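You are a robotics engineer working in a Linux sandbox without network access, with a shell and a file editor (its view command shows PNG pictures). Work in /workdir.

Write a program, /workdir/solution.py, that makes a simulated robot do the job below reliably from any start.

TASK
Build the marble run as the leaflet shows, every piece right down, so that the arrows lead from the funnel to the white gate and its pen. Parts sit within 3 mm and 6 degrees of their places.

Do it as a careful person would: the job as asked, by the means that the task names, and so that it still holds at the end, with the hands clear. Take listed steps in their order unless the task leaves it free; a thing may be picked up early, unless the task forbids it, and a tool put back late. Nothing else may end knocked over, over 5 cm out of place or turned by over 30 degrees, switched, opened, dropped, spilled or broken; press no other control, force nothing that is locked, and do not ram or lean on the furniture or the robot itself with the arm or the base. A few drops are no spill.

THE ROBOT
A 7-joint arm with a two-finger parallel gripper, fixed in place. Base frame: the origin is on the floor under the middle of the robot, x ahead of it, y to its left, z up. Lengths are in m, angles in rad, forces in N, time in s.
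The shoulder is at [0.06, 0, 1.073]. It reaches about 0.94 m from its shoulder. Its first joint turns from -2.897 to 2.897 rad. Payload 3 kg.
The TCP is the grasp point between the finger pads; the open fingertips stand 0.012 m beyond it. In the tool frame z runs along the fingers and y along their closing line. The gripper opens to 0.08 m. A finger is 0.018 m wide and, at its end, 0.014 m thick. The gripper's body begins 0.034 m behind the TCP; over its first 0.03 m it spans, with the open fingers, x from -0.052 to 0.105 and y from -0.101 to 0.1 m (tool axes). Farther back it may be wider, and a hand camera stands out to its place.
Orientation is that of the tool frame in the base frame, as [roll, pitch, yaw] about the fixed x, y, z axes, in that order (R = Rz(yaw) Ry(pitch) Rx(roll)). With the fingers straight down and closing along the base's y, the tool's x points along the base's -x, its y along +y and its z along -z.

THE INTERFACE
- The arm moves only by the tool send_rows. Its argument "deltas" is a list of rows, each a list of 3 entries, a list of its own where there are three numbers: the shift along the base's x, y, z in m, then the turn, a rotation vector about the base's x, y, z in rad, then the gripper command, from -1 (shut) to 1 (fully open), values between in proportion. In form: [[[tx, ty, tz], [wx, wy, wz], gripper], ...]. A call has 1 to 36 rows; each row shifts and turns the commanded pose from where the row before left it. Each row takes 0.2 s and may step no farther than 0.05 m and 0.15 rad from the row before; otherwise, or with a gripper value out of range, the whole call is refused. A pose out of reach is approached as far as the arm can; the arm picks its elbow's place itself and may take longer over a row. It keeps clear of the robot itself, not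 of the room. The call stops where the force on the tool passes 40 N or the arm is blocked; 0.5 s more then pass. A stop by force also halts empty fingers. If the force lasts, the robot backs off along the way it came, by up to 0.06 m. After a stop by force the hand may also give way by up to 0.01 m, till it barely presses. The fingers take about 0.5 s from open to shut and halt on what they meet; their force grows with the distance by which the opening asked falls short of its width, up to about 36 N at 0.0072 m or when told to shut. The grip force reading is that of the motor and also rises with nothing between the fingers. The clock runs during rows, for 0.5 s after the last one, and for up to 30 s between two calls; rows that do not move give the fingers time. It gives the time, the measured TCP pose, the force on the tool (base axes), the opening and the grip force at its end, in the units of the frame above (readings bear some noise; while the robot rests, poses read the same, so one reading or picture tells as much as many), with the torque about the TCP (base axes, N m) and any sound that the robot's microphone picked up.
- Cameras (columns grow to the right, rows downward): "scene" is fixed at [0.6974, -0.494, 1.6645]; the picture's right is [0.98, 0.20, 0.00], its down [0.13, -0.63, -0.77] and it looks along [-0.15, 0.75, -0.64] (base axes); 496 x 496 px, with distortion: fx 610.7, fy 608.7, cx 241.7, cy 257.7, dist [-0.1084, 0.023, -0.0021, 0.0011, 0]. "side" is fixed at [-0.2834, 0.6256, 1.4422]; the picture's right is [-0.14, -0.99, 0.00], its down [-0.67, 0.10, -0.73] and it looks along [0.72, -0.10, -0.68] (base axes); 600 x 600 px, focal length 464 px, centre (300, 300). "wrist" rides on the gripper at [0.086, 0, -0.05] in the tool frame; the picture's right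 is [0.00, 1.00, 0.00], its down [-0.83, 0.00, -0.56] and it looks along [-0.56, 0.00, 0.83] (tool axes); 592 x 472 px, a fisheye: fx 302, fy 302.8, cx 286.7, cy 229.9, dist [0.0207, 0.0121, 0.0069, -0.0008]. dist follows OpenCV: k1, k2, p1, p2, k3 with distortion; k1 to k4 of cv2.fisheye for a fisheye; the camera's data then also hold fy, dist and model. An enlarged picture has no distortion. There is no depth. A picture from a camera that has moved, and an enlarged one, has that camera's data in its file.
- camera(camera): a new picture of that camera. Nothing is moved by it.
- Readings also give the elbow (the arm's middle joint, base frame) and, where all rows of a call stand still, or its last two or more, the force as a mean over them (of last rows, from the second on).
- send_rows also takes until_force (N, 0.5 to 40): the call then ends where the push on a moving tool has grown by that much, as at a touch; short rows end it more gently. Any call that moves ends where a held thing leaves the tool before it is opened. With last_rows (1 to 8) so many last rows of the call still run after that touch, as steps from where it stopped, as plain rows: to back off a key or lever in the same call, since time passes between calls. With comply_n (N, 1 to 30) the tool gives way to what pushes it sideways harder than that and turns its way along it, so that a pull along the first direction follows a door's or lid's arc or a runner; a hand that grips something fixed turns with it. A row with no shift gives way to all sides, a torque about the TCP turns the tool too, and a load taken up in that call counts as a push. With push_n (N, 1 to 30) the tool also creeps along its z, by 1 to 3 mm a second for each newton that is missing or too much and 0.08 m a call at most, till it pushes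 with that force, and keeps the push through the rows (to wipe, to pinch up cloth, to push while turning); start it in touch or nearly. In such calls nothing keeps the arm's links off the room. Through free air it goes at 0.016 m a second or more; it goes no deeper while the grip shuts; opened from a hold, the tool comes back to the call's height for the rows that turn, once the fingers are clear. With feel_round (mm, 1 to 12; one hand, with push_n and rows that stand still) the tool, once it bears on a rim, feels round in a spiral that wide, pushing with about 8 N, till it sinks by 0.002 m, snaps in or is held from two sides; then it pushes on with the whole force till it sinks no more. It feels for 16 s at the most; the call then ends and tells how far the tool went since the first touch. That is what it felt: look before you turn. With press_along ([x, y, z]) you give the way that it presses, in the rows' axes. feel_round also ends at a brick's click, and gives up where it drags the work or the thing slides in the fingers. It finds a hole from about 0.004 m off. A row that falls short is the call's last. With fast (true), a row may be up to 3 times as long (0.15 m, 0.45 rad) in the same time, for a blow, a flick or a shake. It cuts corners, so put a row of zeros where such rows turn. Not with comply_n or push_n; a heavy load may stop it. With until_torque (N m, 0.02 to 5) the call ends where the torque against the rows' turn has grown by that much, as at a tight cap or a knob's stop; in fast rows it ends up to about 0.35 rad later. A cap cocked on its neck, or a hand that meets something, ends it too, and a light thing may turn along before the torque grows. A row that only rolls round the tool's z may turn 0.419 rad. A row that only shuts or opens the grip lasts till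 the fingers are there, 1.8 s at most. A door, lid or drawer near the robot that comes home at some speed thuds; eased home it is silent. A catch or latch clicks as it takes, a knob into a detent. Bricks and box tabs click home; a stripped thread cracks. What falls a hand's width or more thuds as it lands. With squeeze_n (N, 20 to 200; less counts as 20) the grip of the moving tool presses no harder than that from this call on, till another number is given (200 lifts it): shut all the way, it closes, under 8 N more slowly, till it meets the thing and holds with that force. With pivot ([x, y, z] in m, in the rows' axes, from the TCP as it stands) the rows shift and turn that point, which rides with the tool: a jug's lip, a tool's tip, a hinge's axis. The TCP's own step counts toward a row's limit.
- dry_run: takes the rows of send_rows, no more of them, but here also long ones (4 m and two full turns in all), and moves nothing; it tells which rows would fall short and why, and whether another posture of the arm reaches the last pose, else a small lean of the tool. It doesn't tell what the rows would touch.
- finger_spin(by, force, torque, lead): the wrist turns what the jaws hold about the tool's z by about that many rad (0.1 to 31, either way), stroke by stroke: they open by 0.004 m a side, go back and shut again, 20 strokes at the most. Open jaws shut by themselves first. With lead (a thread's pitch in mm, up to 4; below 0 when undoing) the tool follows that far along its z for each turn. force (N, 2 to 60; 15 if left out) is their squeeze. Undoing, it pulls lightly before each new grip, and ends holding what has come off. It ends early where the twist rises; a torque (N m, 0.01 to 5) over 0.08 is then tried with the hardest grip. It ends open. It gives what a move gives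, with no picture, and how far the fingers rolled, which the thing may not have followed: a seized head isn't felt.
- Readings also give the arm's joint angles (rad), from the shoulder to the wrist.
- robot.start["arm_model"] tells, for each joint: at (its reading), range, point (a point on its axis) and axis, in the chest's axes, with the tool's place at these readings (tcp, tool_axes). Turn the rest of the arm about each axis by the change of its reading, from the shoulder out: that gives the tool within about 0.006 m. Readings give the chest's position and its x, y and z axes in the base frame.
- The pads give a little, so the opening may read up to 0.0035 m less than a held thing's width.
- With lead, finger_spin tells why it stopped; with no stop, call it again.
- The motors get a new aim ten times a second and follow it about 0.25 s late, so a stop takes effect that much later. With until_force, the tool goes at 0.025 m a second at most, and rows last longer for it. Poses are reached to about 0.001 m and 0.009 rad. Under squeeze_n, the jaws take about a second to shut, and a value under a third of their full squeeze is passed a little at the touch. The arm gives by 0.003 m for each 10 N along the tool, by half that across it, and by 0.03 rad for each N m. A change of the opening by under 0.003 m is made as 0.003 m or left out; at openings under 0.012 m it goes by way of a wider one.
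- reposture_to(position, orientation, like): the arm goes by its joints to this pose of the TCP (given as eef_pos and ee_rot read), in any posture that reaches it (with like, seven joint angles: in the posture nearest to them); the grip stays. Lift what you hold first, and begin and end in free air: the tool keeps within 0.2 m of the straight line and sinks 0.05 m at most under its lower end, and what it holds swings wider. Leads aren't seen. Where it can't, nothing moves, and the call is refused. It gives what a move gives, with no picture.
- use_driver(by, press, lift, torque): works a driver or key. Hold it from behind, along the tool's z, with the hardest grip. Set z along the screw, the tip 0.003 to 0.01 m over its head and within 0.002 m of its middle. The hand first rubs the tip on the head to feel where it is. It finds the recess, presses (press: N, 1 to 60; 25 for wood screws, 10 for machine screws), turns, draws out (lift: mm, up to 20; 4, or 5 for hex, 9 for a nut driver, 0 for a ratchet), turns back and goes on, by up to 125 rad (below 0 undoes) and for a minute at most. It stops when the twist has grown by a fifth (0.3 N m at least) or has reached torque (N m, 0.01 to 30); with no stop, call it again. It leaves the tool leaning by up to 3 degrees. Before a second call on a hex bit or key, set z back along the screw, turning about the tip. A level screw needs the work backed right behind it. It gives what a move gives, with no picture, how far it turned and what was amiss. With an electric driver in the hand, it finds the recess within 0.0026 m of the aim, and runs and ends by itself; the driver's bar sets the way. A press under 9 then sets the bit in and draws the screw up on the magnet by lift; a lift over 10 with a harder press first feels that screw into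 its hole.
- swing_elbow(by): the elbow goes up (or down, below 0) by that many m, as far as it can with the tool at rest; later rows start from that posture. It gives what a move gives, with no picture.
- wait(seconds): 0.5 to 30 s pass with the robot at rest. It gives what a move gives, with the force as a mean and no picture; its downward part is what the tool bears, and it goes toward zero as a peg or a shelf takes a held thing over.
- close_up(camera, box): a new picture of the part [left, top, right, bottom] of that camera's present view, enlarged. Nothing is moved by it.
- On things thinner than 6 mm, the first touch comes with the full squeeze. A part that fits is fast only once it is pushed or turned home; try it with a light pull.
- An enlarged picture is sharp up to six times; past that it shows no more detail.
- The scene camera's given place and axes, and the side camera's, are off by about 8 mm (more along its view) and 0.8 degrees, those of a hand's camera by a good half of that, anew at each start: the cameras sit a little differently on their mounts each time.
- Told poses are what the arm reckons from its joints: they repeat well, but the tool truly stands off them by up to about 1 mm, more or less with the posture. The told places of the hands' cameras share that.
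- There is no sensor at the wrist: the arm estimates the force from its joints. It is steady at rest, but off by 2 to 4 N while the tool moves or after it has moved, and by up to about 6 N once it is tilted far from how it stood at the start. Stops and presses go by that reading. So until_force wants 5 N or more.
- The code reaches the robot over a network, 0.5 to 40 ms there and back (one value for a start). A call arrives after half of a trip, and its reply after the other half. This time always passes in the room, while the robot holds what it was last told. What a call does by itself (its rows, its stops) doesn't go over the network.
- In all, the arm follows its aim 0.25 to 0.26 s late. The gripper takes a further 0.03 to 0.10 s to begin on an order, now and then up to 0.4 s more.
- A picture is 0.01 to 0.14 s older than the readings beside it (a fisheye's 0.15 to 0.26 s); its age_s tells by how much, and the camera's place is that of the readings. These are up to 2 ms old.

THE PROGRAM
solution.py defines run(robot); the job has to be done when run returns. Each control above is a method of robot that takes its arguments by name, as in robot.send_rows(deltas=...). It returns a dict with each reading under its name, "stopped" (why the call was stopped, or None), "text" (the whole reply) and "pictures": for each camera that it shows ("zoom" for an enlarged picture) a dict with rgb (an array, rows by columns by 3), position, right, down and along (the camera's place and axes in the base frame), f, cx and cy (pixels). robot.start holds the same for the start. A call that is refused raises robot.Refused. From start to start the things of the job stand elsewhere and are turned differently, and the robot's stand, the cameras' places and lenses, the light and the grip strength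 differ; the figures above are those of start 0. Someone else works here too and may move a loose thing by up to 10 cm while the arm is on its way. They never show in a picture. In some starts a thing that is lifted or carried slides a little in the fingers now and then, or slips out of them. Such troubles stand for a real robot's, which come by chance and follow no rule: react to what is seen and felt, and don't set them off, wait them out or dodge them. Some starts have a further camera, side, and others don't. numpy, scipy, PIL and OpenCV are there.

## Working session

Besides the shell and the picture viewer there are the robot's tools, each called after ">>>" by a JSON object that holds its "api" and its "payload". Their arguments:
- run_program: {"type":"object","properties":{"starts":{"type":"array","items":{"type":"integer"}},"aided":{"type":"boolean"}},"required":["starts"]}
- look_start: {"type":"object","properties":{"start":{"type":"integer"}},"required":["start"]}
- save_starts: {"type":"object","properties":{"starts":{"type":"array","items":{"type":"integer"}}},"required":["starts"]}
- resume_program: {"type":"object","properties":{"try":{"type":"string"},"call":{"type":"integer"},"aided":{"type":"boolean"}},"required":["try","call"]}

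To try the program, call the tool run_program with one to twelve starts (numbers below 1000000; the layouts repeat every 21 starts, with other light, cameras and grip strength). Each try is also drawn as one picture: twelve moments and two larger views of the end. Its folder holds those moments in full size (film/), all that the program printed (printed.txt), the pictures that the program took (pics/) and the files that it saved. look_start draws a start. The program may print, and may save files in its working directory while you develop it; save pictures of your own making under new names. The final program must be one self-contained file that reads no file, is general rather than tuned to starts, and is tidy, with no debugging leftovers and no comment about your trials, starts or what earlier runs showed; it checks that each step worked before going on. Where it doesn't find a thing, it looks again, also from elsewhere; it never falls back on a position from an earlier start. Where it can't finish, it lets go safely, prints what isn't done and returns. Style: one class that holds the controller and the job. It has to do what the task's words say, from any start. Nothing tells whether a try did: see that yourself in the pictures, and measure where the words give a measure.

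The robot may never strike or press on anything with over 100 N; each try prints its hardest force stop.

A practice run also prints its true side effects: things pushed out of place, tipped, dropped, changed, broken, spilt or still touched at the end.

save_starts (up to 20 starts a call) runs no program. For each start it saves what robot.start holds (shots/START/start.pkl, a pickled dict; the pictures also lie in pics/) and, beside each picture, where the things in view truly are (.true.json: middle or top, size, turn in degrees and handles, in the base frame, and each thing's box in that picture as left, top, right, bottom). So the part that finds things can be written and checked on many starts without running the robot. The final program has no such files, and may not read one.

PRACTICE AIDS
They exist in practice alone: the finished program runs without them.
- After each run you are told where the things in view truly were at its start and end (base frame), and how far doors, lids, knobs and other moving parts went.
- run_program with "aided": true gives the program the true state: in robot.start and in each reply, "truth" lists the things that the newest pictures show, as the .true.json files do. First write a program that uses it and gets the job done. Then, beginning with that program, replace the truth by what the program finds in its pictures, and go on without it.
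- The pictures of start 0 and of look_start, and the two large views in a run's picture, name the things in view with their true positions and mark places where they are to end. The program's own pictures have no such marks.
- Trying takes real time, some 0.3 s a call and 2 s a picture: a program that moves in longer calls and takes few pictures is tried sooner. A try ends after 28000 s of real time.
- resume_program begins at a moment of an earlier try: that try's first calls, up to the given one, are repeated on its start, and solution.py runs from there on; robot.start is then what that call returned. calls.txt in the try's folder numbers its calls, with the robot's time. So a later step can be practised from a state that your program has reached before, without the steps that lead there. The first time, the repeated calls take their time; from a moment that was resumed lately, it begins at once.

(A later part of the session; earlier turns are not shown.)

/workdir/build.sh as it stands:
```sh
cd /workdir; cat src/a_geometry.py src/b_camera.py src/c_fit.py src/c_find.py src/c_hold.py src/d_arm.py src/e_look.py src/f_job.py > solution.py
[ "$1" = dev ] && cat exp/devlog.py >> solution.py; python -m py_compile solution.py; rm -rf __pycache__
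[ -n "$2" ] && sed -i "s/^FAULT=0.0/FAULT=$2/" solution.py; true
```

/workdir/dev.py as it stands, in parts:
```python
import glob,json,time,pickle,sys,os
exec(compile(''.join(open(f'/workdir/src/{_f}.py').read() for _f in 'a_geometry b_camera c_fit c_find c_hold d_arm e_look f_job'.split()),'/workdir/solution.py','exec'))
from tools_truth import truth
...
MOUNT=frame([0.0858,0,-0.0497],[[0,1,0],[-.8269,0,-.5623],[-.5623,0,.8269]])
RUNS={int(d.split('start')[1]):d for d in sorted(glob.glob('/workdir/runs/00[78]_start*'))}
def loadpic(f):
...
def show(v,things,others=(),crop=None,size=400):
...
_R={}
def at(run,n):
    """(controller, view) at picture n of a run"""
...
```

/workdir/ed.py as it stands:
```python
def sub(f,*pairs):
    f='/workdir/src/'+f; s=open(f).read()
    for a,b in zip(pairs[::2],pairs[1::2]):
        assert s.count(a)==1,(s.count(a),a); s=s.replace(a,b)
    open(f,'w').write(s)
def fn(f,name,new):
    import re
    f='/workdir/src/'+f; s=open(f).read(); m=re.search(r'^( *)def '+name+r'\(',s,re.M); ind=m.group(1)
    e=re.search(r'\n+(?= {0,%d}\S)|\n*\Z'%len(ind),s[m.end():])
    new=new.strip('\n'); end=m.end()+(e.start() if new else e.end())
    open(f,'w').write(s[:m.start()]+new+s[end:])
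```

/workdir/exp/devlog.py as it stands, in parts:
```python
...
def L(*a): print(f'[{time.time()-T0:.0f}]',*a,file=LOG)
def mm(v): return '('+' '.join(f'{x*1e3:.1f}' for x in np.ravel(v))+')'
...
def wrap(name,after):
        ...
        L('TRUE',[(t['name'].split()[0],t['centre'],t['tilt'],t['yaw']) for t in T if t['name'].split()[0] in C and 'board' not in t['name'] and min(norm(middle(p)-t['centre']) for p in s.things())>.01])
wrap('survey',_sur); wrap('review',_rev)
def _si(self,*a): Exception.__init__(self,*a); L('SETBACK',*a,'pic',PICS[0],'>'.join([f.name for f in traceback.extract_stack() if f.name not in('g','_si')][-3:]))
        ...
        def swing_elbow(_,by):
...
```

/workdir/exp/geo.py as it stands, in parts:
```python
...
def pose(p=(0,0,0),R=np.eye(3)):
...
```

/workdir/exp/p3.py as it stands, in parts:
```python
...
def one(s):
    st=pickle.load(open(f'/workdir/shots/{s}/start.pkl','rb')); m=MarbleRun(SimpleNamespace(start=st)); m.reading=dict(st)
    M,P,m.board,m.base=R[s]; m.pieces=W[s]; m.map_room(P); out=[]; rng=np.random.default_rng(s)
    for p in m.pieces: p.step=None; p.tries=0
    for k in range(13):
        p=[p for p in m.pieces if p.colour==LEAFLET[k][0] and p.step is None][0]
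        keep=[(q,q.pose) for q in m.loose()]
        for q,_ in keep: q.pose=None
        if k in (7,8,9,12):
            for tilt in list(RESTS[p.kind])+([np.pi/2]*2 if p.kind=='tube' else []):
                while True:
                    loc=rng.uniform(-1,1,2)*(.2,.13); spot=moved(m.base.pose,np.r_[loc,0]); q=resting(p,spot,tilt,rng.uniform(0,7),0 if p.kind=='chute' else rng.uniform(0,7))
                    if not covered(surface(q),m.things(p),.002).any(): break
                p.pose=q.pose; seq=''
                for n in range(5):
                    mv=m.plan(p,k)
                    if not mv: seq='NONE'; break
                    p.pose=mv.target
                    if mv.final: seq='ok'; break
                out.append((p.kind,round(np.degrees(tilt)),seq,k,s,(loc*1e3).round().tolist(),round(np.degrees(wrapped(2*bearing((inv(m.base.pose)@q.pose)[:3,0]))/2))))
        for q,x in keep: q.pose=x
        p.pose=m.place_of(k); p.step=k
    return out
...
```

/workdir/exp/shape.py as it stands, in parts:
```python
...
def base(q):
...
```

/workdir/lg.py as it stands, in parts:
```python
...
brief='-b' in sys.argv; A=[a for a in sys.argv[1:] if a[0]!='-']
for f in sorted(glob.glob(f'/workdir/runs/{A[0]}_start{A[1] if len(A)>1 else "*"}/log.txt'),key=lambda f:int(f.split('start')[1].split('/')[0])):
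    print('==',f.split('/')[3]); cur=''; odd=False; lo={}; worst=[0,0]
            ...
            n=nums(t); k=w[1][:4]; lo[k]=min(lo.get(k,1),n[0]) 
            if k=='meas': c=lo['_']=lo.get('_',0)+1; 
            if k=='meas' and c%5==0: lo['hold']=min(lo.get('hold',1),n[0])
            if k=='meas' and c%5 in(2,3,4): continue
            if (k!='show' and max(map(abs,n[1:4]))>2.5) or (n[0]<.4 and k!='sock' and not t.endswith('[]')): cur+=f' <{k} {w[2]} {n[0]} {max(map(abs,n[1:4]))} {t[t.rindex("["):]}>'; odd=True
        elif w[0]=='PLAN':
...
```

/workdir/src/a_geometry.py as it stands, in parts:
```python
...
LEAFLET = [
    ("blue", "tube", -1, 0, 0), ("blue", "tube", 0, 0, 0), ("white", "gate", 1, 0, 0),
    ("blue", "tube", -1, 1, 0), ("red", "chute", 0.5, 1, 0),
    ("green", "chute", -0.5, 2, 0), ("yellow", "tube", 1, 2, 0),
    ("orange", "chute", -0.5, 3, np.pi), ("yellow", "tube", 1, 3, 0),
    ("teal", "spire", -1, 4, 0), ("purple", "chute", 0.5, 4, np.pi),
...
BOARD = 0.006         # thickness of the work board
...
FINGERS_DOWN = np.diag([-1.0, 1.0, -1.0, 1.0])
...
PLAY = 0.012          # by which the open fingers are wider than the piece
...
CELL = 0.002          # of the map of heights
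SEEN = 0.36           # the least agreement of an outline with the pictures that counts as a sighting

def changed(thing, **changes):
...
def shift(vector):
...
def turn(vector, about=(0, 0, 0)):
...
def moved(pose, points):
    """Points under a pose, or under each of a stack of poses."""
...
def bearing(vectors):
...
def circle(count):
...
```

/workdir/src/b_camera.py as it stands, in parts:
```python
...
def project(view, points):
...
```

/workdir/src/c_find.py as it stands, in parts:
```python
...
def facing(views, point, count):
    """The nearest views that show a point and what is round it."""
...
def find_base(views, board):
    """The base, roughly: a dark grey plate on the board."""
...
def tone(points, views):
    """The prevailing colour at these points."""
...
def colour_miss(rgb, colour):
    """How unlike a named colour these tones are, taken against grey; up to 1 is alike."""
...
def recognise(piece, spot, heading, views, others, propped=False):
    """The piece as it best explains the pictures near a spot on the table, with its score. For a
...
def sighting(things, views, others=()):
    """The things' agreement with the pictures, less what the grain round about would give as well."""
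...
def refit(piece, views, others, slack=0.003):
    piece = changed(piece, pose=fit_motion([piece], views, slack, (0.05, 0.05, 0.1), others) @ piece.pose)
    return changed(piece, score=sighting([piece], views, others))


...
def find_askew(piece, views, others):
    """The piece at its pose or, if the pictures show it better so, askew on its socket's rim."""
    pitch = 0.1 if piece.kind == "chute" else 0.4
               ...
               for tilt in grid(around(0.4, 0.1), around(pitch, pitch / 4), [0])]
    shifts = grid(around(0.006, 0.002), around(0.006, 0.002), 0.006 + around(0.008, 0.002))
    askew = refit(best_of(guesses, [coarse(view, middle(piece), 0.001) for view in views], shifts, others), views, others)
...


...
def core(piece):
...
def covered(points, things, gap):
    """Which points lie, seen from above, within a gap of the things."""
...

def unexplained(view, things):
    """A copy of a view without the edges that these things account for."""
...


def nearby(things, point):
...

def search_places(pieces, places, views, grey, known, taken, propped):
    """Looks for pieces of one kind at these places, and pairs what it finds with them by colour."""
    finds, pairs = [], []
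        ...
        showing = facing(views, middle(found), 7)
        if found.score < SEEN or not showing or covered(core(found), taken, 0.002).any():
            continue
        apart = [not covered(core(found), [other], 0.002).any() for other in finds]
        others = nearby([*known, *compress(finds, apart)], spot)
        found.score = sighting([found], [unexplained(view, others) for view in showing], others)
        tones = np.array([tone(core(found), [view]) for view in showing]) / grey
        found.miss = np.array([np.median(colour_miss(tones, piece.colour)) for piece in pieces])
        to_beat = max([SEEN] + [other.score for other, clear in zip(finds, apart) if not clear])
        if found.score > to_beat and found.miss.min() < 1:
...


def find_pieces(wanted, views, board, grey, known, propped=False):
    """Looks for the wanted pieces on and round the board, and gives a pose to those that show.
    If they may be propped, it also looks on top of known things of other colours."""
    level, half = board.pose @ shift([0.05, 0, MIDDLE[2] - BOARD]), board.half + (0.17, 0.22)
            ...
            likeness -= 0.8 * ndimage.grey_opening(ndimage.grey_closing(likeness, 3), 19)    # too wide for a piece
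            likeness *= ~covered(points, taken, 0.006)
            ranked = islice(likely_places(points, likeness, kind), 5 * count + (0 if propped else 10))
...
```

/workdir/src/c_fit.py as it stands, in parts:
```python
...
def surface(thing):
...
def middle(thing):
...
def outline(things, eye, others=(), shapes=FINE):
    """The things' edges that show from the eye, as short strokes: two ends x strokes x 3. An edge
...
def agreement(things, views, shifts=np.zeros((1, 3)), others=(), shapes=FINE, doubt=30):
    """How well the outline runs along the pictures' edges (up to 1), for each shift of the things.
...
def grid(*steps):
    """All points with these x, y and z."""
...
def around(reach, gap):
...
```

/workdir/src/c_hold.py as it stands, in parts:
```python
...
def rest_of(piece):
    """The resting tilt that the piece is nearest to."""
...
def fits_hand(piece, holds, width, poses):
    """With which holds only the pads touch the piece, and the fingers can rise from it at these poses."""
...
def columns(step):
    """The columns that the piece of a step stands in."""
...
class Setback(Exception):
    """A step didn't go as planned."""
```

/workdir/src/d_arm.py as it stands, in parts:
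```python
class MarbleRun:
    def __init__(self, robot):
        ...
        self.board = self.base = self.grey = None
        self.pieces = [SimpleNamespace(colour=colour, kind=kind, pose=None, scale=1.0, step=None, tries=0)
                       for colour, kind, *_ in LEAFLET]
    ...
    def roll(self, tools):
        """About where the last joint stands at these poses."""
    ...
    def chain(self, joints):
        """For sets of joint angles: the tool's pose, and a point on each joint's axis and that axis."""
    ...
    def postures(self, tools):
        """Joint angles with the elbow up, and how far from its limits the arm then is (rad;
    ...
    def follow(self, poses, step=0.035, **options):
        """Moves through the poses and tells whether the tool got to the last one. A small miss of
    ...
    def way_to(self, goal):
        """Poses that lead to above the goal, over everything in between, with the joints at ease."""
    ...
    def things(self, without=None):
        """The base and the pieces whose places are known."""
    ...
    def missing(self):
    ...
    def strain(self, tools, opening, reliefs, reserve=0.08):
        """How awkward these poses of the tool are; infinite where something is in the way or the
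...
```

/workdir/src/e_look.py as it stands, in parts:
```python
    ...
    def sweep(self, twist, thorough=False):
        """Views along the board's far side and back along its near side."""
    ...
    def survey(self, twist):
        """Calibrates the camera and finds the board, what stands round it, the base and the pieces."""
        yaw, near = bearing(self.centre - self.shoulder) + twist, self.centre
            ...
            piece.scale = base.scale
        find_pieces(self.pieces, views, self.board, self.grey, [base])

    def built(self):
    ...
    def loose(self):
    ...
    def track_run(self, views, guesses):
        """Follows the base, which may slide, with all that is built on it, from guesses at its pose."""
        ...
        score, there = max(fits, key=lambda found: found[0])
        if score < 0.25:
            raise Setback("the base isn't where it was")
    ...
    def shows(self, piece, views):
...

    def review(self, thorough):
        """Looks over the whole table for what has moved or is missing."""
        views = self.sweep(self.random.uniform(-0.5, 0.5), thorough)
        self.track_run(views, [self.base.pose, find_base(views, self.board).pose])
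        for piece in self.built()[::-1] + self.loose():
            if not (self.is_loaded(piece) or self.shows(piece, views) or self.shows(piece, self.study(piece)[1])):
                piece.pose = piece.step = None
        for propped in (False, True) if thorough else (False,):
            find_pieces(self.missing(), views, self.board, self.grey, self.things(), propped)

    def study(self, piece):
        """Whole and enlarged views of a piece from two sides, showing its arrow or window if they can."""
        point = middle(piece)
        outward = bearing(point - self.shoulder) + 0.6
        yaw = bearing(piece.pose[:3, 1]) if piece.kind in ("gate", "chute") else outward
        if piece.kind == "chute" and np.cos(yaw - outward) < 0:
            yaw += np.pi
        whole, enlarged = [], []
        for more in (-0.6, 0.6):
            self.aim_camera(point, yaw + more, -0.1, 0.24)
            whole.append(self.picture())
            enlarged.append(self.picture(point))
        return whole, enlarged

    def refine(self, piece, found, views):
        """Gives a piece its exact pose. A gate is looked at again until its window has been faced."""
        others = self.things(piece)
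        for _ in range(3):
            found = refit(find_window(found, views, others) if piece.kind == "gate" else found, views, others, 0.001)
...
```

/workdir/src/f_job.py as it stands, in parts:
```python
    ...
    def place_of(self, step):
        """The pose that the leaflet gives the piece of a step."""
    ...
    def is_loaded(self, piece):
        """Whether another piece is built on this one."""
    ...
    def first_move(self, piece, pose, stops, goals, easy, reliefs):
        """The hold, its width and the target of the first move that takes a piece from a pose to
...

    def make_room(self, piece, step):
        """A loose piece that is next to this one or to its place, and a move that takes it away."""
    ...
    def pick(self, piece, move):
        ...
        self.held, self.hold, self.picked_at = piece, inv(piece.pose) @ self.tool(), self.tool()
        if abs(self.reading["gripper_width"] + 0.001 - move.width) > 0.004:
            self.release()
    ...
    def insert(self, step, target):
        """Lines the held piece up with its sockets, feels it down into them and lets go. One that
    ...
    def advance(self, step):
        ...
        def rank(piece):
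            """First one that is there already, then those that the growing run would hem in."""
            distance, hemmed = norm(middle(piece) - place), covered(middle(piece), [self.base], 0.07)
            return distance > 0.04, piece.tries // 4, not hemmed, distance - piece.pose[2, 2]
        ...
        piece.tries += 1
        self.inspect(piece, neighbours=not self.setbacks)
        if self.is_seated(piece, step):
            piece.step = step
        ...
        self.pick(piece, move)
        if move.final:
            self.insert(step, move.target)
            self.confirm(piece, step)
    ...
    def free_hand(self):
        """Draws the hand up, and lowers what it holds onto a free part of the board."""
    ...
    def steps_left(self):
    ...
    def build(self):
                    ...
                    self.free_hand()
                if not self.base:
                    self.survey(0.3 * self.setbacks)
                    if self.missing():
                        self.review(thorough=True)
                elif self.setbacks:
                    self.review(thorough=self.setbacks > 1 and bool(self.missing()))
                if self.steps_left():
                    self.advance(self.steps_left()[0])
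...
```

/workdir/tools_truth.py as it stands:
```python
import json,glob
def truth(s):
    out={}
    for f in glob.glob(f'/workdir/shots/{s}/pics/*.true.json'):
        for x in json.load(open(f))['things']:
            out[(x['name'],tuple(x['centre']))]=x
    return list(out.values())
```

```bash
cd /workdir && python - <<'E'
from ed import *
# --- posture
fn('d_arm.py','travel','''
    def unwind(self):
        """Brings the arm back to its usual posture. With the upper arm upright, the hand hardly moves."""
        joints = np.array([bearing(self.tool()[:3, 3] - self.shoulder), 0, 0, 1.75, 0, 1.39, self.roll(self.tool())])
        joints = joints.clip(self.arm.range[:, 0] + 0.3, self.arm.range[:, 1] - 0.3)
        rest = self.chain(joints[None])[0][0]
        self.follow(self.way_to(rest), 0.02)
        if self.tool()[2, 3] > rest[2, 3] - 0.05:
            angles = Rotation.from_matrix(rest[:3, :3]).as_euler("xyz")
            self.reading = self.robot.reposture_to(position=rest[:3, 3].tolist(), orientation=angles.tolist(),
                                                   like=joints.tolist())

    def travel(self, goal):
        """Goes to a pose anywhere over the table, and brings the elbow back up if it has strayed."""
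        if abs(self.reading["joint angles"][2]) > 1.2:
            self.unwind()
        step = 0.018 if self.held else 0.04
        if self.follow(self.way_to(goal), step):
            elbow = self.chain(self.postures(self.tool()[None])[0])[1][0, 3]
            if norm(elbow - self.reading["elbow"]) > 0.065:
                self.reading = self.robot.swing_elbow(by=0.3)
            if self.follow([goal], step):
                return
        raise Setback("the arm was held up on its way")
''')
# --- overlap test
fn('c_find.py','covered','''
def within(gap, things, points):
    """Which points lie within a gap of the things; seen from above, if the points have no height."""
    taken = np.concatenate([np.empty((0, 3)), *map(surface, things)])[:, :points.shape[-1]]
    return cKDTree(taken).query(points, distance_upper_bound=gap)[0] < gap


def overlaps(piece, things):
    """Whether a piece would lie in the very place of other things."""
    return within(0.002, things, surface(piece)).mean() > 0.4
''')
sub('c_find.py',"covered(core(found), taken, 0.002).any()","within(0.002, taken, core(found)[:, :2]).any()",
"covered(core(found), [other], 0.002).any()","within(0.002, [other], core(found)[:, :2]).any()",
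"~covered(points, taken, 0.006)","~within(0.006, taken, points[..., :2])",
"    return changed(piece, score=sighting([piece], views, others))","    return changed(piece, score=0 if overlaps(piece, nearby(others, middle(piece))) else sighting([piece], views, others))",
"def search_places(pieces, places, views, grey, known, taken, propped):","def search_places(pieces, places, views, grey, known, taken, least, propped):",
"if found.score < SEEN or not showing","if found.score < least or not showing",
"to_beat = max([SEEN] +","to_beat = max([least] +",
"def find_pieces(wanted, views, board, grey, known, propped=False):","def find_pieces(wanted, views, board, grey, known, least=SEEN, propped=False):",
"""gives a pose to those that show.
    If they may be propped, it also looks on top of known things of other colours.""","""gives a pose to those that reach
    the least score. If they may be propped, it also looks on top of known things of other colours.""",
"known, taken, propped):\n            piece","known, taken, least, propped):\n            piece",
"shifts = grid(around(0.006, 0.002), around(0.006, 0.002), 0.006 + around(0.008, 0.002))","shifts = grid(around(0.012, 0.002), around(0.012, 0.002), 0.006 + around(0.008, 0.002))")
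sub('f_job.py',"covered(middle(piece), [self.base], 0.07)","within(0.07, [self.base], middle(piece)[:2])")
# --- looking
sub('e_look.py',"""        find_pieces(self.pieces, views, self.board, self.grey, [base])
""","""        return views
""",'''"""Calibrates the camera and finds the board, what stands round it, the base and the pieces."""''','''"""Calibrates the camera and finds the board, what stands round it and the base. Gives the views."""''')
fn('e_look.py','review','''
    def review(self, thorough):
        """Looks over the whole table, and counts what has moved as missing. Gives the views."""
        views = self.sweep(self.random.uniform(-0.5, 0.5), thorough)
        self.track_run(views, [self.base.pose, find_base(views, self.board).pose])
        for piece in self.built()[::-1] + self.loose():
            if not (self.is_loaded(piece) or self.shows(piece, views) or self.shows(piece, self.study(piece)[1])):
                piece.pose = piece.step = None
        return views

    def take_stock(self):
        """Finds all that it can. While pieces are missing, it looks on top of the run, and then
        over the table again, from nearer by, following up even a faint likeness."""
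        views = self.review(thorough=False) if self.base else self.survey(0.3 * self.setbacks)
        find_pieces(self.missing(), views, self.board, self.grey, self.things())
        for step in self.steps_left()[:2]:
            for piece in [piece for piece in self.missing() if piece.colour == LEAFLET[step][0]][:1]:
                piece.pose = self.place_of(step)
                self.inspect(piece, SURE)
        if self.missing():
            views, phantoms = self.review(thorough=True), []
            for propped in (False, False, True, True):
                wanted = self.missing()
                find_pieces(wanted, views, self.board, self.grey, self.things() + phantoms, FAINT, propped)
                for piece in [piece for piece in wanted if piece.pose is not None]:
                    guess = changed(piece)
                    phantoms += [] if self.inspect(piece, SURE) else [guess]
''')
fn('e_look.py','inspect','''
    def inspect(self, piece, least=SEEN):
        """Measures a loose piece from close by and gives the whole views. If it doesn't reach the
        least score, it counts as missing, and there are none."""
        (whole, enlarged), others = self.study(piece), self.things(piece)
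        spot = np.r_[middle(piece)[:2], self.board.pose[2, 3] - BOARD]
        found = find_askew(piece, enlarged, others)
        for propped in (False, True):
            if not propped or found.score < SURE:
                anew = recognise(piece, spot, bearing(piece.pose[:3, 0]), enlarged, others, propped)
                found = anew if anew.score > found.score + 0.02 else found
        if found.score < least or colour_misses(found, enlarged, self.grey, [piece.colour]) > 1.3:
            piece.pose = None
            return []
        self.refine(piece, found, enlarged)
        return whole

    def check_neighbours(self, piece, views):
        for other in self.things(piece):
            if norm(middle(other) - middle(piece)) < 0.25 and len(facing(views, middle(other), 2)) == 2:
                if agreement([other], views, grid(*[around(0.002, 0.002)] * 3), self.things(other)).max() < FAINT:
                    raise Setback("something has been moved")
''')
sub('c_find.py',"""        tones = np.array([tone(core(found), [view]) for view in showing]) / grey
        found.miss = np.array([np.median(colour_miss(tones, piece.colour)) for piece in pieces])
""","""        found.miss = colour_misses(found, showing, grey, [piece.colour for piece in pieces])
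""","def within(",'''def colour_misses(piece, views, grey, colours):
    """How unlike each of these colours the piece looks in most of the views."""
    tones = np.array([tone(core(piece), [view]) for view in views]) / grey
    return np.array([np.percentile(colour_miss(tones, colour), 50, method="lower") for colour in colours])


def within(''')
sub('a_geometry.py',"SEEN = 0.36           # the least agreement of an outline with the pictures that counts as a sighting",
"\n# How well an outline agrees with the pictures if it is faintly like a thing, a sighting, a sure one.\nFAINT, SEEN, SURE = 0.25, 0.36, 0.45")
sub('e_look.py',"if score < 0.25:","if score < FAINT:")
# --- job
fn('f_job.py','make_room','''
    def pinch(self, piece):
        """A move without a target, that takes a hemmed-in round piece by whatever sides there is room for."""
        points, reliefs, moves = surface(piece), self.reliefs(piece), []
        for yaw in circle(36):
            upright = shift(points.mean(0)) @ turn(yaw * Z) @ FINGERS_DOWN
            across = moved(inv(upright), points)[:, 1]
            tools = np.array([upright @ shift((across.min() + across.max()) / 2 * Y) @ turn(lean * Y) @ shift(-0.005 * Z)
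                              for lean in around(0.9, 0.1)])
            costs = self.strain(tools, np.ptp(across) + PLAY, reliefs) + 100 * np.ptp(across)
            moves += [SimpleNamespace(hold=inv(piece.pose) @ tool, width=np.ptp(across), target=None, cost=cost)
                      for tool, cost in zip(tools, costs) if np.isfinite(cost)]
        return min(moves, key=lambda move: move.cost, default=None)

    def make_room(self, piece, step):
        """A loose piece next to this one or to its place, or else this one, and a move into the open."""
        needed = cKDTree(np.concatenate([surface(piece), surface(changed(piece, pose=self.place_of(step)))]))

        def gap(other):
            return needed.query(surface(other))[0].min()
        for other in sorted(self.loose(), key=lambda other: (other.shunts, other is piece, gap(other))):
            if gap(other) < 0.1 and other.shunts < 4 and self.inspect(other):
                move = self.first_move(other, other.pose, [rest_of(other)], None, False, self.reliefs(other))
                move = move or (other.kind != "chute" and self.pinch(other))
                if move:
                    other.shunts += 1
                    return other, move
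        raise Setback(f"there is no way to take the {piece.colour} {piece.kind}")
''')
sub('d_arm.py',"step=None, tries=0)","step=None, tries=0, shunts=0)")
sub('f_job.py',"""        self.inspect(piece, neighbours=not self.setbacks)
""","""        views = self.inspect(piece)
        if not views:
            raise Setback(f"the {colour} {kind} isn't where it was")
        if not self.setbacks:
            self.check_neighbours(piece, views)
""","""        if move.final:
            self.insert""","""        if move.target is None:
            self.free_hand()
        elif move.final:
            self.insert""","        if abs(self.reading[\"gripper_width\"] + 0.001","        if move.target is not None and abs(self.reading[\"gripper_width\"] + 0.001",
"""                if not self.base:
                    self.survey(0.3 * self.setbacks)
                    if self.missing():
                        self.review(thorough=True)
                elif self.setbacks:
                    self.review(thorough=self.setbacks > 1 and bool(self.missing()))
""","""                if self.setbacks or not self.base:
                    self.take_stock()
""")
sub('../exp/devlog.py',"wrap('survey',_sur); wrap('review',_rev)","wrap('take_stock',_rev); wrap('review',lambda s,r:L('  review',len(r),[p.colour for p in s.missing()],'pic',PICS[0]))\nwrap('unwind',lambda s,r:L('  unwind',np.round(s.reading['joint angles'],1).tolist(),s.reading['stopped'],s.reading['eef_pos']))\nwrap('inspect',lambda s,r,p,*a:(a or not r) and L('  inspect',p.colour,a,bool(r) and mm(middle(p)),'pic',PICS[0]))\nwrap('make_room',lambda s,r,*a:L('  ROOM',r[0].colour,'pinch' if r[1].target is None else mm(r[1].target[:3,3]),round(r[1].width,4)))")
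E
cat > /tmp/t.py <<'E'
import sys; sys.path.insert(0,'/workdir')
from dev import *
s,v=at('026_start111',50)
print(s.chain(np.array([[0,0,0,1.75,0,1.39,0.]]))[0][0],s.arm.range,s.board.half)
for k in (0,2,3,4,5,9,12):
    P=[SimpleNamespace(kind=LEAFLET[i][1],pose=s.place_of(i),scale=s.base.scale) for i in range(13)]
    t=time.time(); print(k,within(.002,[s.base]+P[:k],surface(P[k])).mean(),within(.002,[s.base]+P[:k]+P[k+1:],surface(P[k])).mean(),time.time()-t)
print(within(.002,P,surface(s.base)).mean(), within(.002,[P[2]],surface(changed(P[2],kind='tube'))).mean(),within(.002,[P[0]],surface(changed(P[0],pose=P[0].pose@shift([.001,0,.009])))).mean(),np.__version__)
E
python /tmp/t.py
```

```text
[[-1.    -0.     0.002  0.623]
 [-0.     1.     0.     0.   ]
 [-0.002  0.    -1.     1.195]
 [ 0.     0.     0.     1.   ]] [[-2.862  2.862]
 [-1.728  1.728]
 [-2.862  2.862]
 [ 0.105  3.037]
 [-2.862  2.862]
 [-0.576  3.124]
 [-3.648  2.077]] [0.144 0.367]
0 0.21739130434782608 0.358695652173913 0.027779579162597656
2 0.16856780735107732 0.32192648922686945 0.026422739028930664
3 0.21739130434782608 0.358695652173913 0.027576208114624023
4 0.1451650126932841 0.24117239787675976 0.027174711227416992
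5 0.14285714285714285 0.2388645280406185 0.028064727783203125
9 0.24283305227655985 0.24283305227655985 0.031459808349609375
12 0.12857142857142856 0.12857142857142856 0.03402400016784668
0.021362018028937203 0.8682065217391305 0.7139945652173914 2.3.5
```

```bash
cd /workdir && python - <<'E'
from ed import *
sub('c_find.py',"surface(piece)).mean() > 0.4","surface(piece)).mean() > 0.5")
E
cat > exp/r2.py <<'E'
import sys,re; sys.path.insert(0,'/workdir')
import dev; from dev import *
M={}; PH=[]; TT=[]
for d in sorted(glob.glob('/workdir/runs/'+sys.argv[1]+'_*'))[:5]:
    run=d.split('/')[-1]; seen=set()
    for l in open(d+'/log.txt'):
        w=l.split()
        if len(w)>3 and w[1]=='refit' and w[2] in('inspect','find_askew'):
            N=tuple(eval(l[l.rindex('['):]))
            if N in seen: continue
            seen.add(N); V=[at(run,n)[1] for n in N]
            try: s=at(run,N[1]+1)[0]
            except KeyError: continue
            s.base.colour='grey'
            c=[p for p in s.pieces if p.colour==w[3] and p.pose is not None]
            if not c: continue
            p=min(c,key=lambda p:sum(norm(project(v,middle(p))-np.array(v.rgb.shape[1::-1])/2) for v in V))
            M.setdefault(w[3],[]).append(colour_misses(p,V,s.grey,[p.colour])[0])
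            if w[2]=='find_askew' and p.step is not None:
                up=[k for k in range(p.step+1,13) if set(columns(k))&set(columns(p.step))]
                if not up: continue
                q=[q for q in s.pieces if q.colour==LEAFLET[up[0]][0] and q.step is None][0]; q.pose=s.place_of(up[0]); o=s.things(q); t=time.time()
                F=[find_askew(q,V,o)]+[recognise(q,np.r_[middle(q)[:2],s.board.pose[2,3]-BOARD],bearing(q.pose[:3,0]),V,o,pr) for pr in (False,True)]; TT.append(time.time()-t)
                PH.append([f.score for f in F]); f=max(F,key=lambda f:f.score)
                if f.score>.36: print(run,N,q.colour,np.array(PH[-1]),(middle(f)-middle(q))*1e3,colour_misses(f,V,s.grey,[q.colour]))
    dev._R.clear()
print({k:round(float(max(v)),2) for k,v in M.items()},np.max(PH,0),np.median(PH,0),np.mean(TT))
E
export OMP_NUM_THREADS=1 OPENBLAS_NUM_THREADS=1; python exp/r2.py 026 > /tmp/a.txt 2>&1 & python exp/r2.py 024 > /tmp/b.txt 2>&1; wait; cat /tmp/a.txt /tmp/b.txt | tail -40
```

```text
026_start117 (75, 77) green [0.06  0.267 0.533] [ 13.524  19.161 -73.137] [5.087]
026_start117 (101, 103) green [0.112 0.234 0.376] [-11.287  16.789 -44.498] [4.498]
026_start117 (112, 114) orange [0.163 0.269 0.538] [ 11.125   8.942 -75.584] [4.183]
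026_start117 (123, 125) yellow [0.161 0.323 0.522] [   7.482    4.631 -114.562] [1.509]
026_start117 (134, 136) teal [0.139 0.357 0.384] [ -14.857  -16.598 -159.209] [5.911]
026_start117 (145, 147) purple [0.123 0.131 0.508] [   6.257    6.987 -124.575] [3.627]
026_start117 (167, 169) yellow [0.156 0.524 0.482] [ -16.45   -18.564 -192.377] [2.855]
026_start117 (199, 201) pink [0.092 0.325 0.396] [   5.212    3.11  -220.889] [0.749]
026_start121 (37, 39) red [0.126 0.26  0.477] [ -1.523  -3.273 -42.279] [3.916]
026_start121 (87, 89) orange [0.205 0.272 0.629] [ 13.566  11.931 -89.357] [4.21]
026_start121 (109, 111) teal [0.157 0.    0.681] [   0.46    -3.916 -145.265] [1.872]
026_start121 (197, 199) yellow [0.132 0.289 0.635] [   5.337    6.609 -207.028] [1.68]
{'blue': 0.3, 'white': 0.62, 'red': 0.41, 'green': 0.52, 'yellow': 0.34, 'orange': 0.2, 'teal': 0.59, 'purple': 0.45, 'pink': 0.56} [0.233 0.555 0.736] [0.134 0.246 0.356] 4.360198776676969
024_start0 (82, 84) green [0.117 0.199 0.362] [  6.105  20.438 -41.062] [2.03]
024_start0 (110, 112) yellow [0.212 0.477 0.511] [   2.624   -5.766 -100.712] [0.644]
024_start0 (154, 156) yellow [0.116 0.494 0.374] [  17.404  -17.132 -181.669] [1.27]
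024_start0 (165, 167) pink [0.072 0.309 0.446] [   5.442   -2.951 -225.338] [2.688]
024_start11 (26, 28) blue [0.191 0.    0.44 ] [  0.166   6.071 -33.32 ] [0.104]
024_start11 (101, 103) green [0.14  0.209 0.427] [  2.94   15.888 -17.58 ] [3.664]
024_start11 (112, 114) orange [0.167 0.124 0.641] [ 13.982  -0.421 -74.274] [4.094]
024_start11 (123, 125) yellow [0.197 0.349 0.509] [   8.645   -2.714 -111.812] [1.903]
024_start11 (145, 147) purple [0.123 0.13  0.401] [   5.544    4.298 -112.208] [3.217]
024_start11 (167, 169) yellow [0.149 0.441 0.542] [   7.553   -1.716 -177.738] [1.769]
024_start11 (178, 180) pink [0.168 0.    0.386] [   3.654   -1.348 -214.464] [0.436]
024_start13 (86, 88) red [0.106 0.266 0.393] [  8.458   8.428 -25.307] [6.07]
024_start13 (211, 213) orange [0.199 0.242 0.632] [ 13.572   9.74  -82.371] [4.189]
024_start13 (233, 235) teal [0.204 0.    0.561] [   0.082  -10.307 -137.084] [1.528]
024_start13 (272, 274) yellow [0.186 0.405 0.633] [   5.934    6.223 -190.096] [1.099]
024_start13 (308, 310) pink [0.072 0.    0.405] [   5.389    1.171 -228.341] [1.223]
024_start14 (26, 28) blue [0.209 0.    0.473] [  2.06    5.595 -34.102] [0.009]
024_start14 (93, 95) orange [0.134 0.32  0.615] [-10.641   6.325 -84.726] [3.09]
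024_start14 (104, 106) yellow [0.146 0.304 0.632] [  -5.805    6.377 -119.   ] [1.565]
024_start14 (148, 150) yellow [0.091 0.534 0.633] [  -7.552    5.022 -185.34 ] [1.436]
024_start17 (93, 95) green [0.141 0.207 0.445] [ -4.098  -0.116 -28.473] [3.949]
024_start17 (115, 117) orange [0.205 0.211 0.649] [ 16.583  -2.412 -82.713] [4.233]
024_start17 (137, 139) teal [0.193 0.503 0.577] [  -6.674   -6.797 -137.145] [1.909]
024_start17 (148, 150) purple [0.141 0.094 0.364] [   3.619    3.487 -112.776] [3.449]
024_start17 (170, 172) yellow [0.161 0.277 0.633] [   4.953    3.343 -186.117] [1.584]
024_start17 (187, 189) pink [0.13  0.346 0.385] [  -7.279    1.964 -229.363] [2.017]
{'blue': 0.3, 'white': 0.64, 'red': 0.54, 'green': 0.38, 'yellow': 0.41, 'orange': 0.28, 'teal': 0.6, 'purple': 0.36, 'pink': 0.63} [0.251 0.534 0.649] [0.134 0.211 0.353] 4.415522211248224
```

```bash
cd /workdir && python - <<'E'
from ed import *
fn('c_find.py','unexplained','''
def own_score(piece, views, others):
    """The piece's score on those edges alone that the other things don't account for."""
    views = [changed(view, angles=view.angles.copy()) for view in views]
    for view in views if others else ():
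        width = max(5, round(0.003 * view.focal[0] / norm(middle(piece) - view.pose[:3, 3])))
        strokes = project(view, outline(others, view.pose[:3, 3])).clip(-9999, 9999).round().astype(np.int32)
        cv2.polylines(view.angles, strokes.transpose(1, 0, 2).copy(), False, (0, 0), width - 1)
    return sighting([piece], views, others)
''')
sub('c_find.py',"""        others = nearby([*known, *compress(finds, apart)], spot)
        found.score = sighting([found], [unexplained(view, others) for view in showing], others)
""","""        found.score = own_score(found, showing, nearby([*known, *compress(finds, apart)], spot))
""")
sub('e_look.py',"""                found = anew if anew.score > found.score + 0.02 else found
""","""                if anew.score > found.score + 0.02 and own_score(anew, enlarged, nearby(others, spot)) > SEEN:
                    found = anew
""")
sub('../exp/r2.py',"PH.append([f.score for f in F]);","[setattr(f,'score',min(f.score,own_score(f,V,o))) for f in F[1:]]; PH.append([f.score for f in F]);","f.score>.36","f.score>.3")
E
export OMP_NUM_THREADS=1 OPENBLAS_NUM_THREADS=1; python exp/r2.py 026 > /tmp/a.txt 2>&1 & python exp/r2.py 024 > /tmp/b.txt 2>&1; wait; cat /tmp/a.txt /tmp/b.txt | tail -30
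```

```text
{'blue': 0.3, 'white': 0.62, 'red': 0.41, 'green': 0.52, 'yellow': 0.34, 'orange': 0.2, 'teal': 0.59, 'purple': 0.45, 'pink': 0.56} [0.233 0.079 0.139] [0.134 0.005 0.009] 4.190089698107737
{'blue': 0.3, 'white': 0.64, 'red': 0.54, 'green': 0.38, 'yellow': 0.41, 'orange': 0.28, 'teal': 0.6, 'purple': 0.36, 'pink': 0.63} [0.251 0.121 0.211] [0.134 0.008 0.011] 4.295779579335993
```

```bash
cd /workdir && sed -i 's/covered(surface(q),m.things(p),.002)/within(.002,m.things(p),surface(q)[:,:2])/' exp/p3.py && python - <<'E'
s=open('/workdir/exp/p3.py').read()
a=s.index("                for n in range(5):"); b=s.index("                out.append")
s=s[:a]+"                mv=m.pinch(p); seq='ok' if mv else 'NONE'\n                if mv and not fits_hand(p,mv.hold[None],mv.width,[p.pose])[0]: seq='nofit'\n"+s[b:]
open('/workdir/exp/p4.py','w').write(s.replace('(7,8,9,12)','(8,9,11,12)'))
E
export OMP_NUM_THREADS=1 OPENBLAS_NUM_THREADS=1; time timeout 280 python exp/p4.py 12; time timeout 280 python exp/t5.py 2>&1 | cut -c1-200 | tail -14
```

```text
('funnel', 0) 12 Counter({'ok': 10, 'NONE': 2}) [(12, 5, [-8.0, 119.0], -26), (12, 11, [-3.0, 92.0], -63)]
('funnel', 62) 12 Counter({'ok': 9, 'nofit': 2, 'NONE': 1}) [(12, 1, [-41.0, -128.0], -36), (12, 9, [-4.0, 124.0], -67), (12, 11, [-97.0, 124.0], 77)]
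('funnel', 180) 12 Counter({'ok': 10, 'NONE': 2}) [(12, 0, [-154.0, 60.0], 79), (12, 3, [19.0, 110.0], -29)]
('spire', 0) 12 Counter({'ok': 10, 'NONE': 2}) [(9, 0, [-146.0, 58.0], 71), (9, 17, [6.0, -57.0], -5)]
('spire', 90) 12 Counter({'ok': 12}) []
('spire', 117) 12 Counter({'ok': 12}) []
('tube', 0) 24 Counter({'ok': 19, 'NONE': 5}) [(8, 0, [55.0, -60.0], -61), (11, 0, [-166.0, 86.0], -33), (8, 2, [-95.0, -52.0], -87)]
('tube', 90) 72 Counter({'ok': 65, 'NONE': 7}) [(11, 5, [22.0, -68.0], 10), (11, 5, [85.0, 90.0], 26), (11, 10, [195.0, 80.0], -25)]
('tube', 180) 24 Counter({'ok': 24}) []
1 10s g:1(62) o:1(62) p:1(61) r:2(63) p:1(63) w:2(59) b:1(77) b:1(76) b:1(77) y:0(70) y:1(72) y:2(73) t:1(67)
0 11s g:3(58) o:3(56) p:1(61) r:2(60) p:1(62) w:2(51) b:2(78) b:2(55) b:1(76) y:2(69) y:1(71) y:2(71) t:2(61)
3 9s g:1(60) o:1(62) p:1(60) r:0(61) p:1(67) w:2(55) b:2(75) b:2(77) b:1(72) y:0(69) y:1(67) y:1(67) t:1(64)
4 9s g:2(64) o:1(62) p:1(63) r:3(61) p:1(68) w:0(62) b:1(79) b:1(78) b:3(59) y:2(65) y:1(60) y:2(67) t:2(57)
2 24s g:1(61) o:1(64) p:1(56) r:1(63) p:1(62) w:3(56) b:2(70) b:1(74) b:3(75) y:1(60) y:2(65) y:1(44) t:5(57)
5 17s g:1(60) o:1(58) p:2(57) r:2(63) p:1(61) w:1(57) b:1(75) b:1(74) b:0(70) y:2(64) y:1(70) y:0(54) t:0(66)
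9 12s g:0(61) o:1(54) p:1(62) r:1(64) p:1(67) w:2(57) b:1(73) b:1(70) b:1(72) y:1(57) y:0(58) y:1(68) t:1(48)
11 14s g:2(61) o:2(61) p:5(59) r:1(55) p:2(62) w:2(52) b:2(75) b:2(73) b:3(74) y:2(71) y:2(74) y:2(71) t:2(64)
10 23s g:4(54) o:3(59) p:4(58) r:1(60) p:3(54) w:5(50) b:3(70) b:3(70) b:3(78) y:4(60) y:5(58) y:4(59) t:2(60)
13 13s g:1(62) o:2(64) p:1(62) r:2(66) p:2(67) w:2(61) b:1(72) b:2(79) b:2(75) y:2(75) y:2(66) y:2(56) t:2(47)
15 19s g:1(61) o:1(62) p:1(59) r:1(58) p:1(70) w:3(56) b:1(78) b:1(71) b:1(74) y:1(70) y:1(72) y:1(50) t:1(64)
17 19s g:2(61) o:1(61) p:2(58) r:1(62) p:2(61) w:3(63) b:4(74) b:3(69) b:4(62) y:3(70) y:2(49) y:2(64) t:3(64)
20 11s g:1(56) o:1(58) p:1(56) r:1(59) p:0(57) w:3(53) b:1(68) b:1(57) b:1(59) y:1(72) y:1(72) y:1(61) t:7(49)
real	0m25.963s
user	0m50.327s
sys	0m0.354s

real	1m40.046s
user	3m11.364s
sys	0m0.890s
```

```bash
cd /workdir && python - <<'E'
from ed import *
s=open('lg.py').read()
a=s.index("            if k=='meas': c="); b=s.index("            if (k!='show'")
s=s[:a]+s[b:]
s=s.replace("if (k!='show' and max(map(abs,n[1:4]))>2.5) or (n[0]<.4 and k!='sock' and not t.endswith('[]'))","if (k=='poli' and n[0]<.55) or (n[0]<.4 and k not in('sock','find','show') and not t.endswith('[]'))")
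open('lg.py','w').write(s)
E
sh build.sh dev 0.3; python -m pyflakes solution.py 2>/dev/null | head
```

```text
(no output)
```

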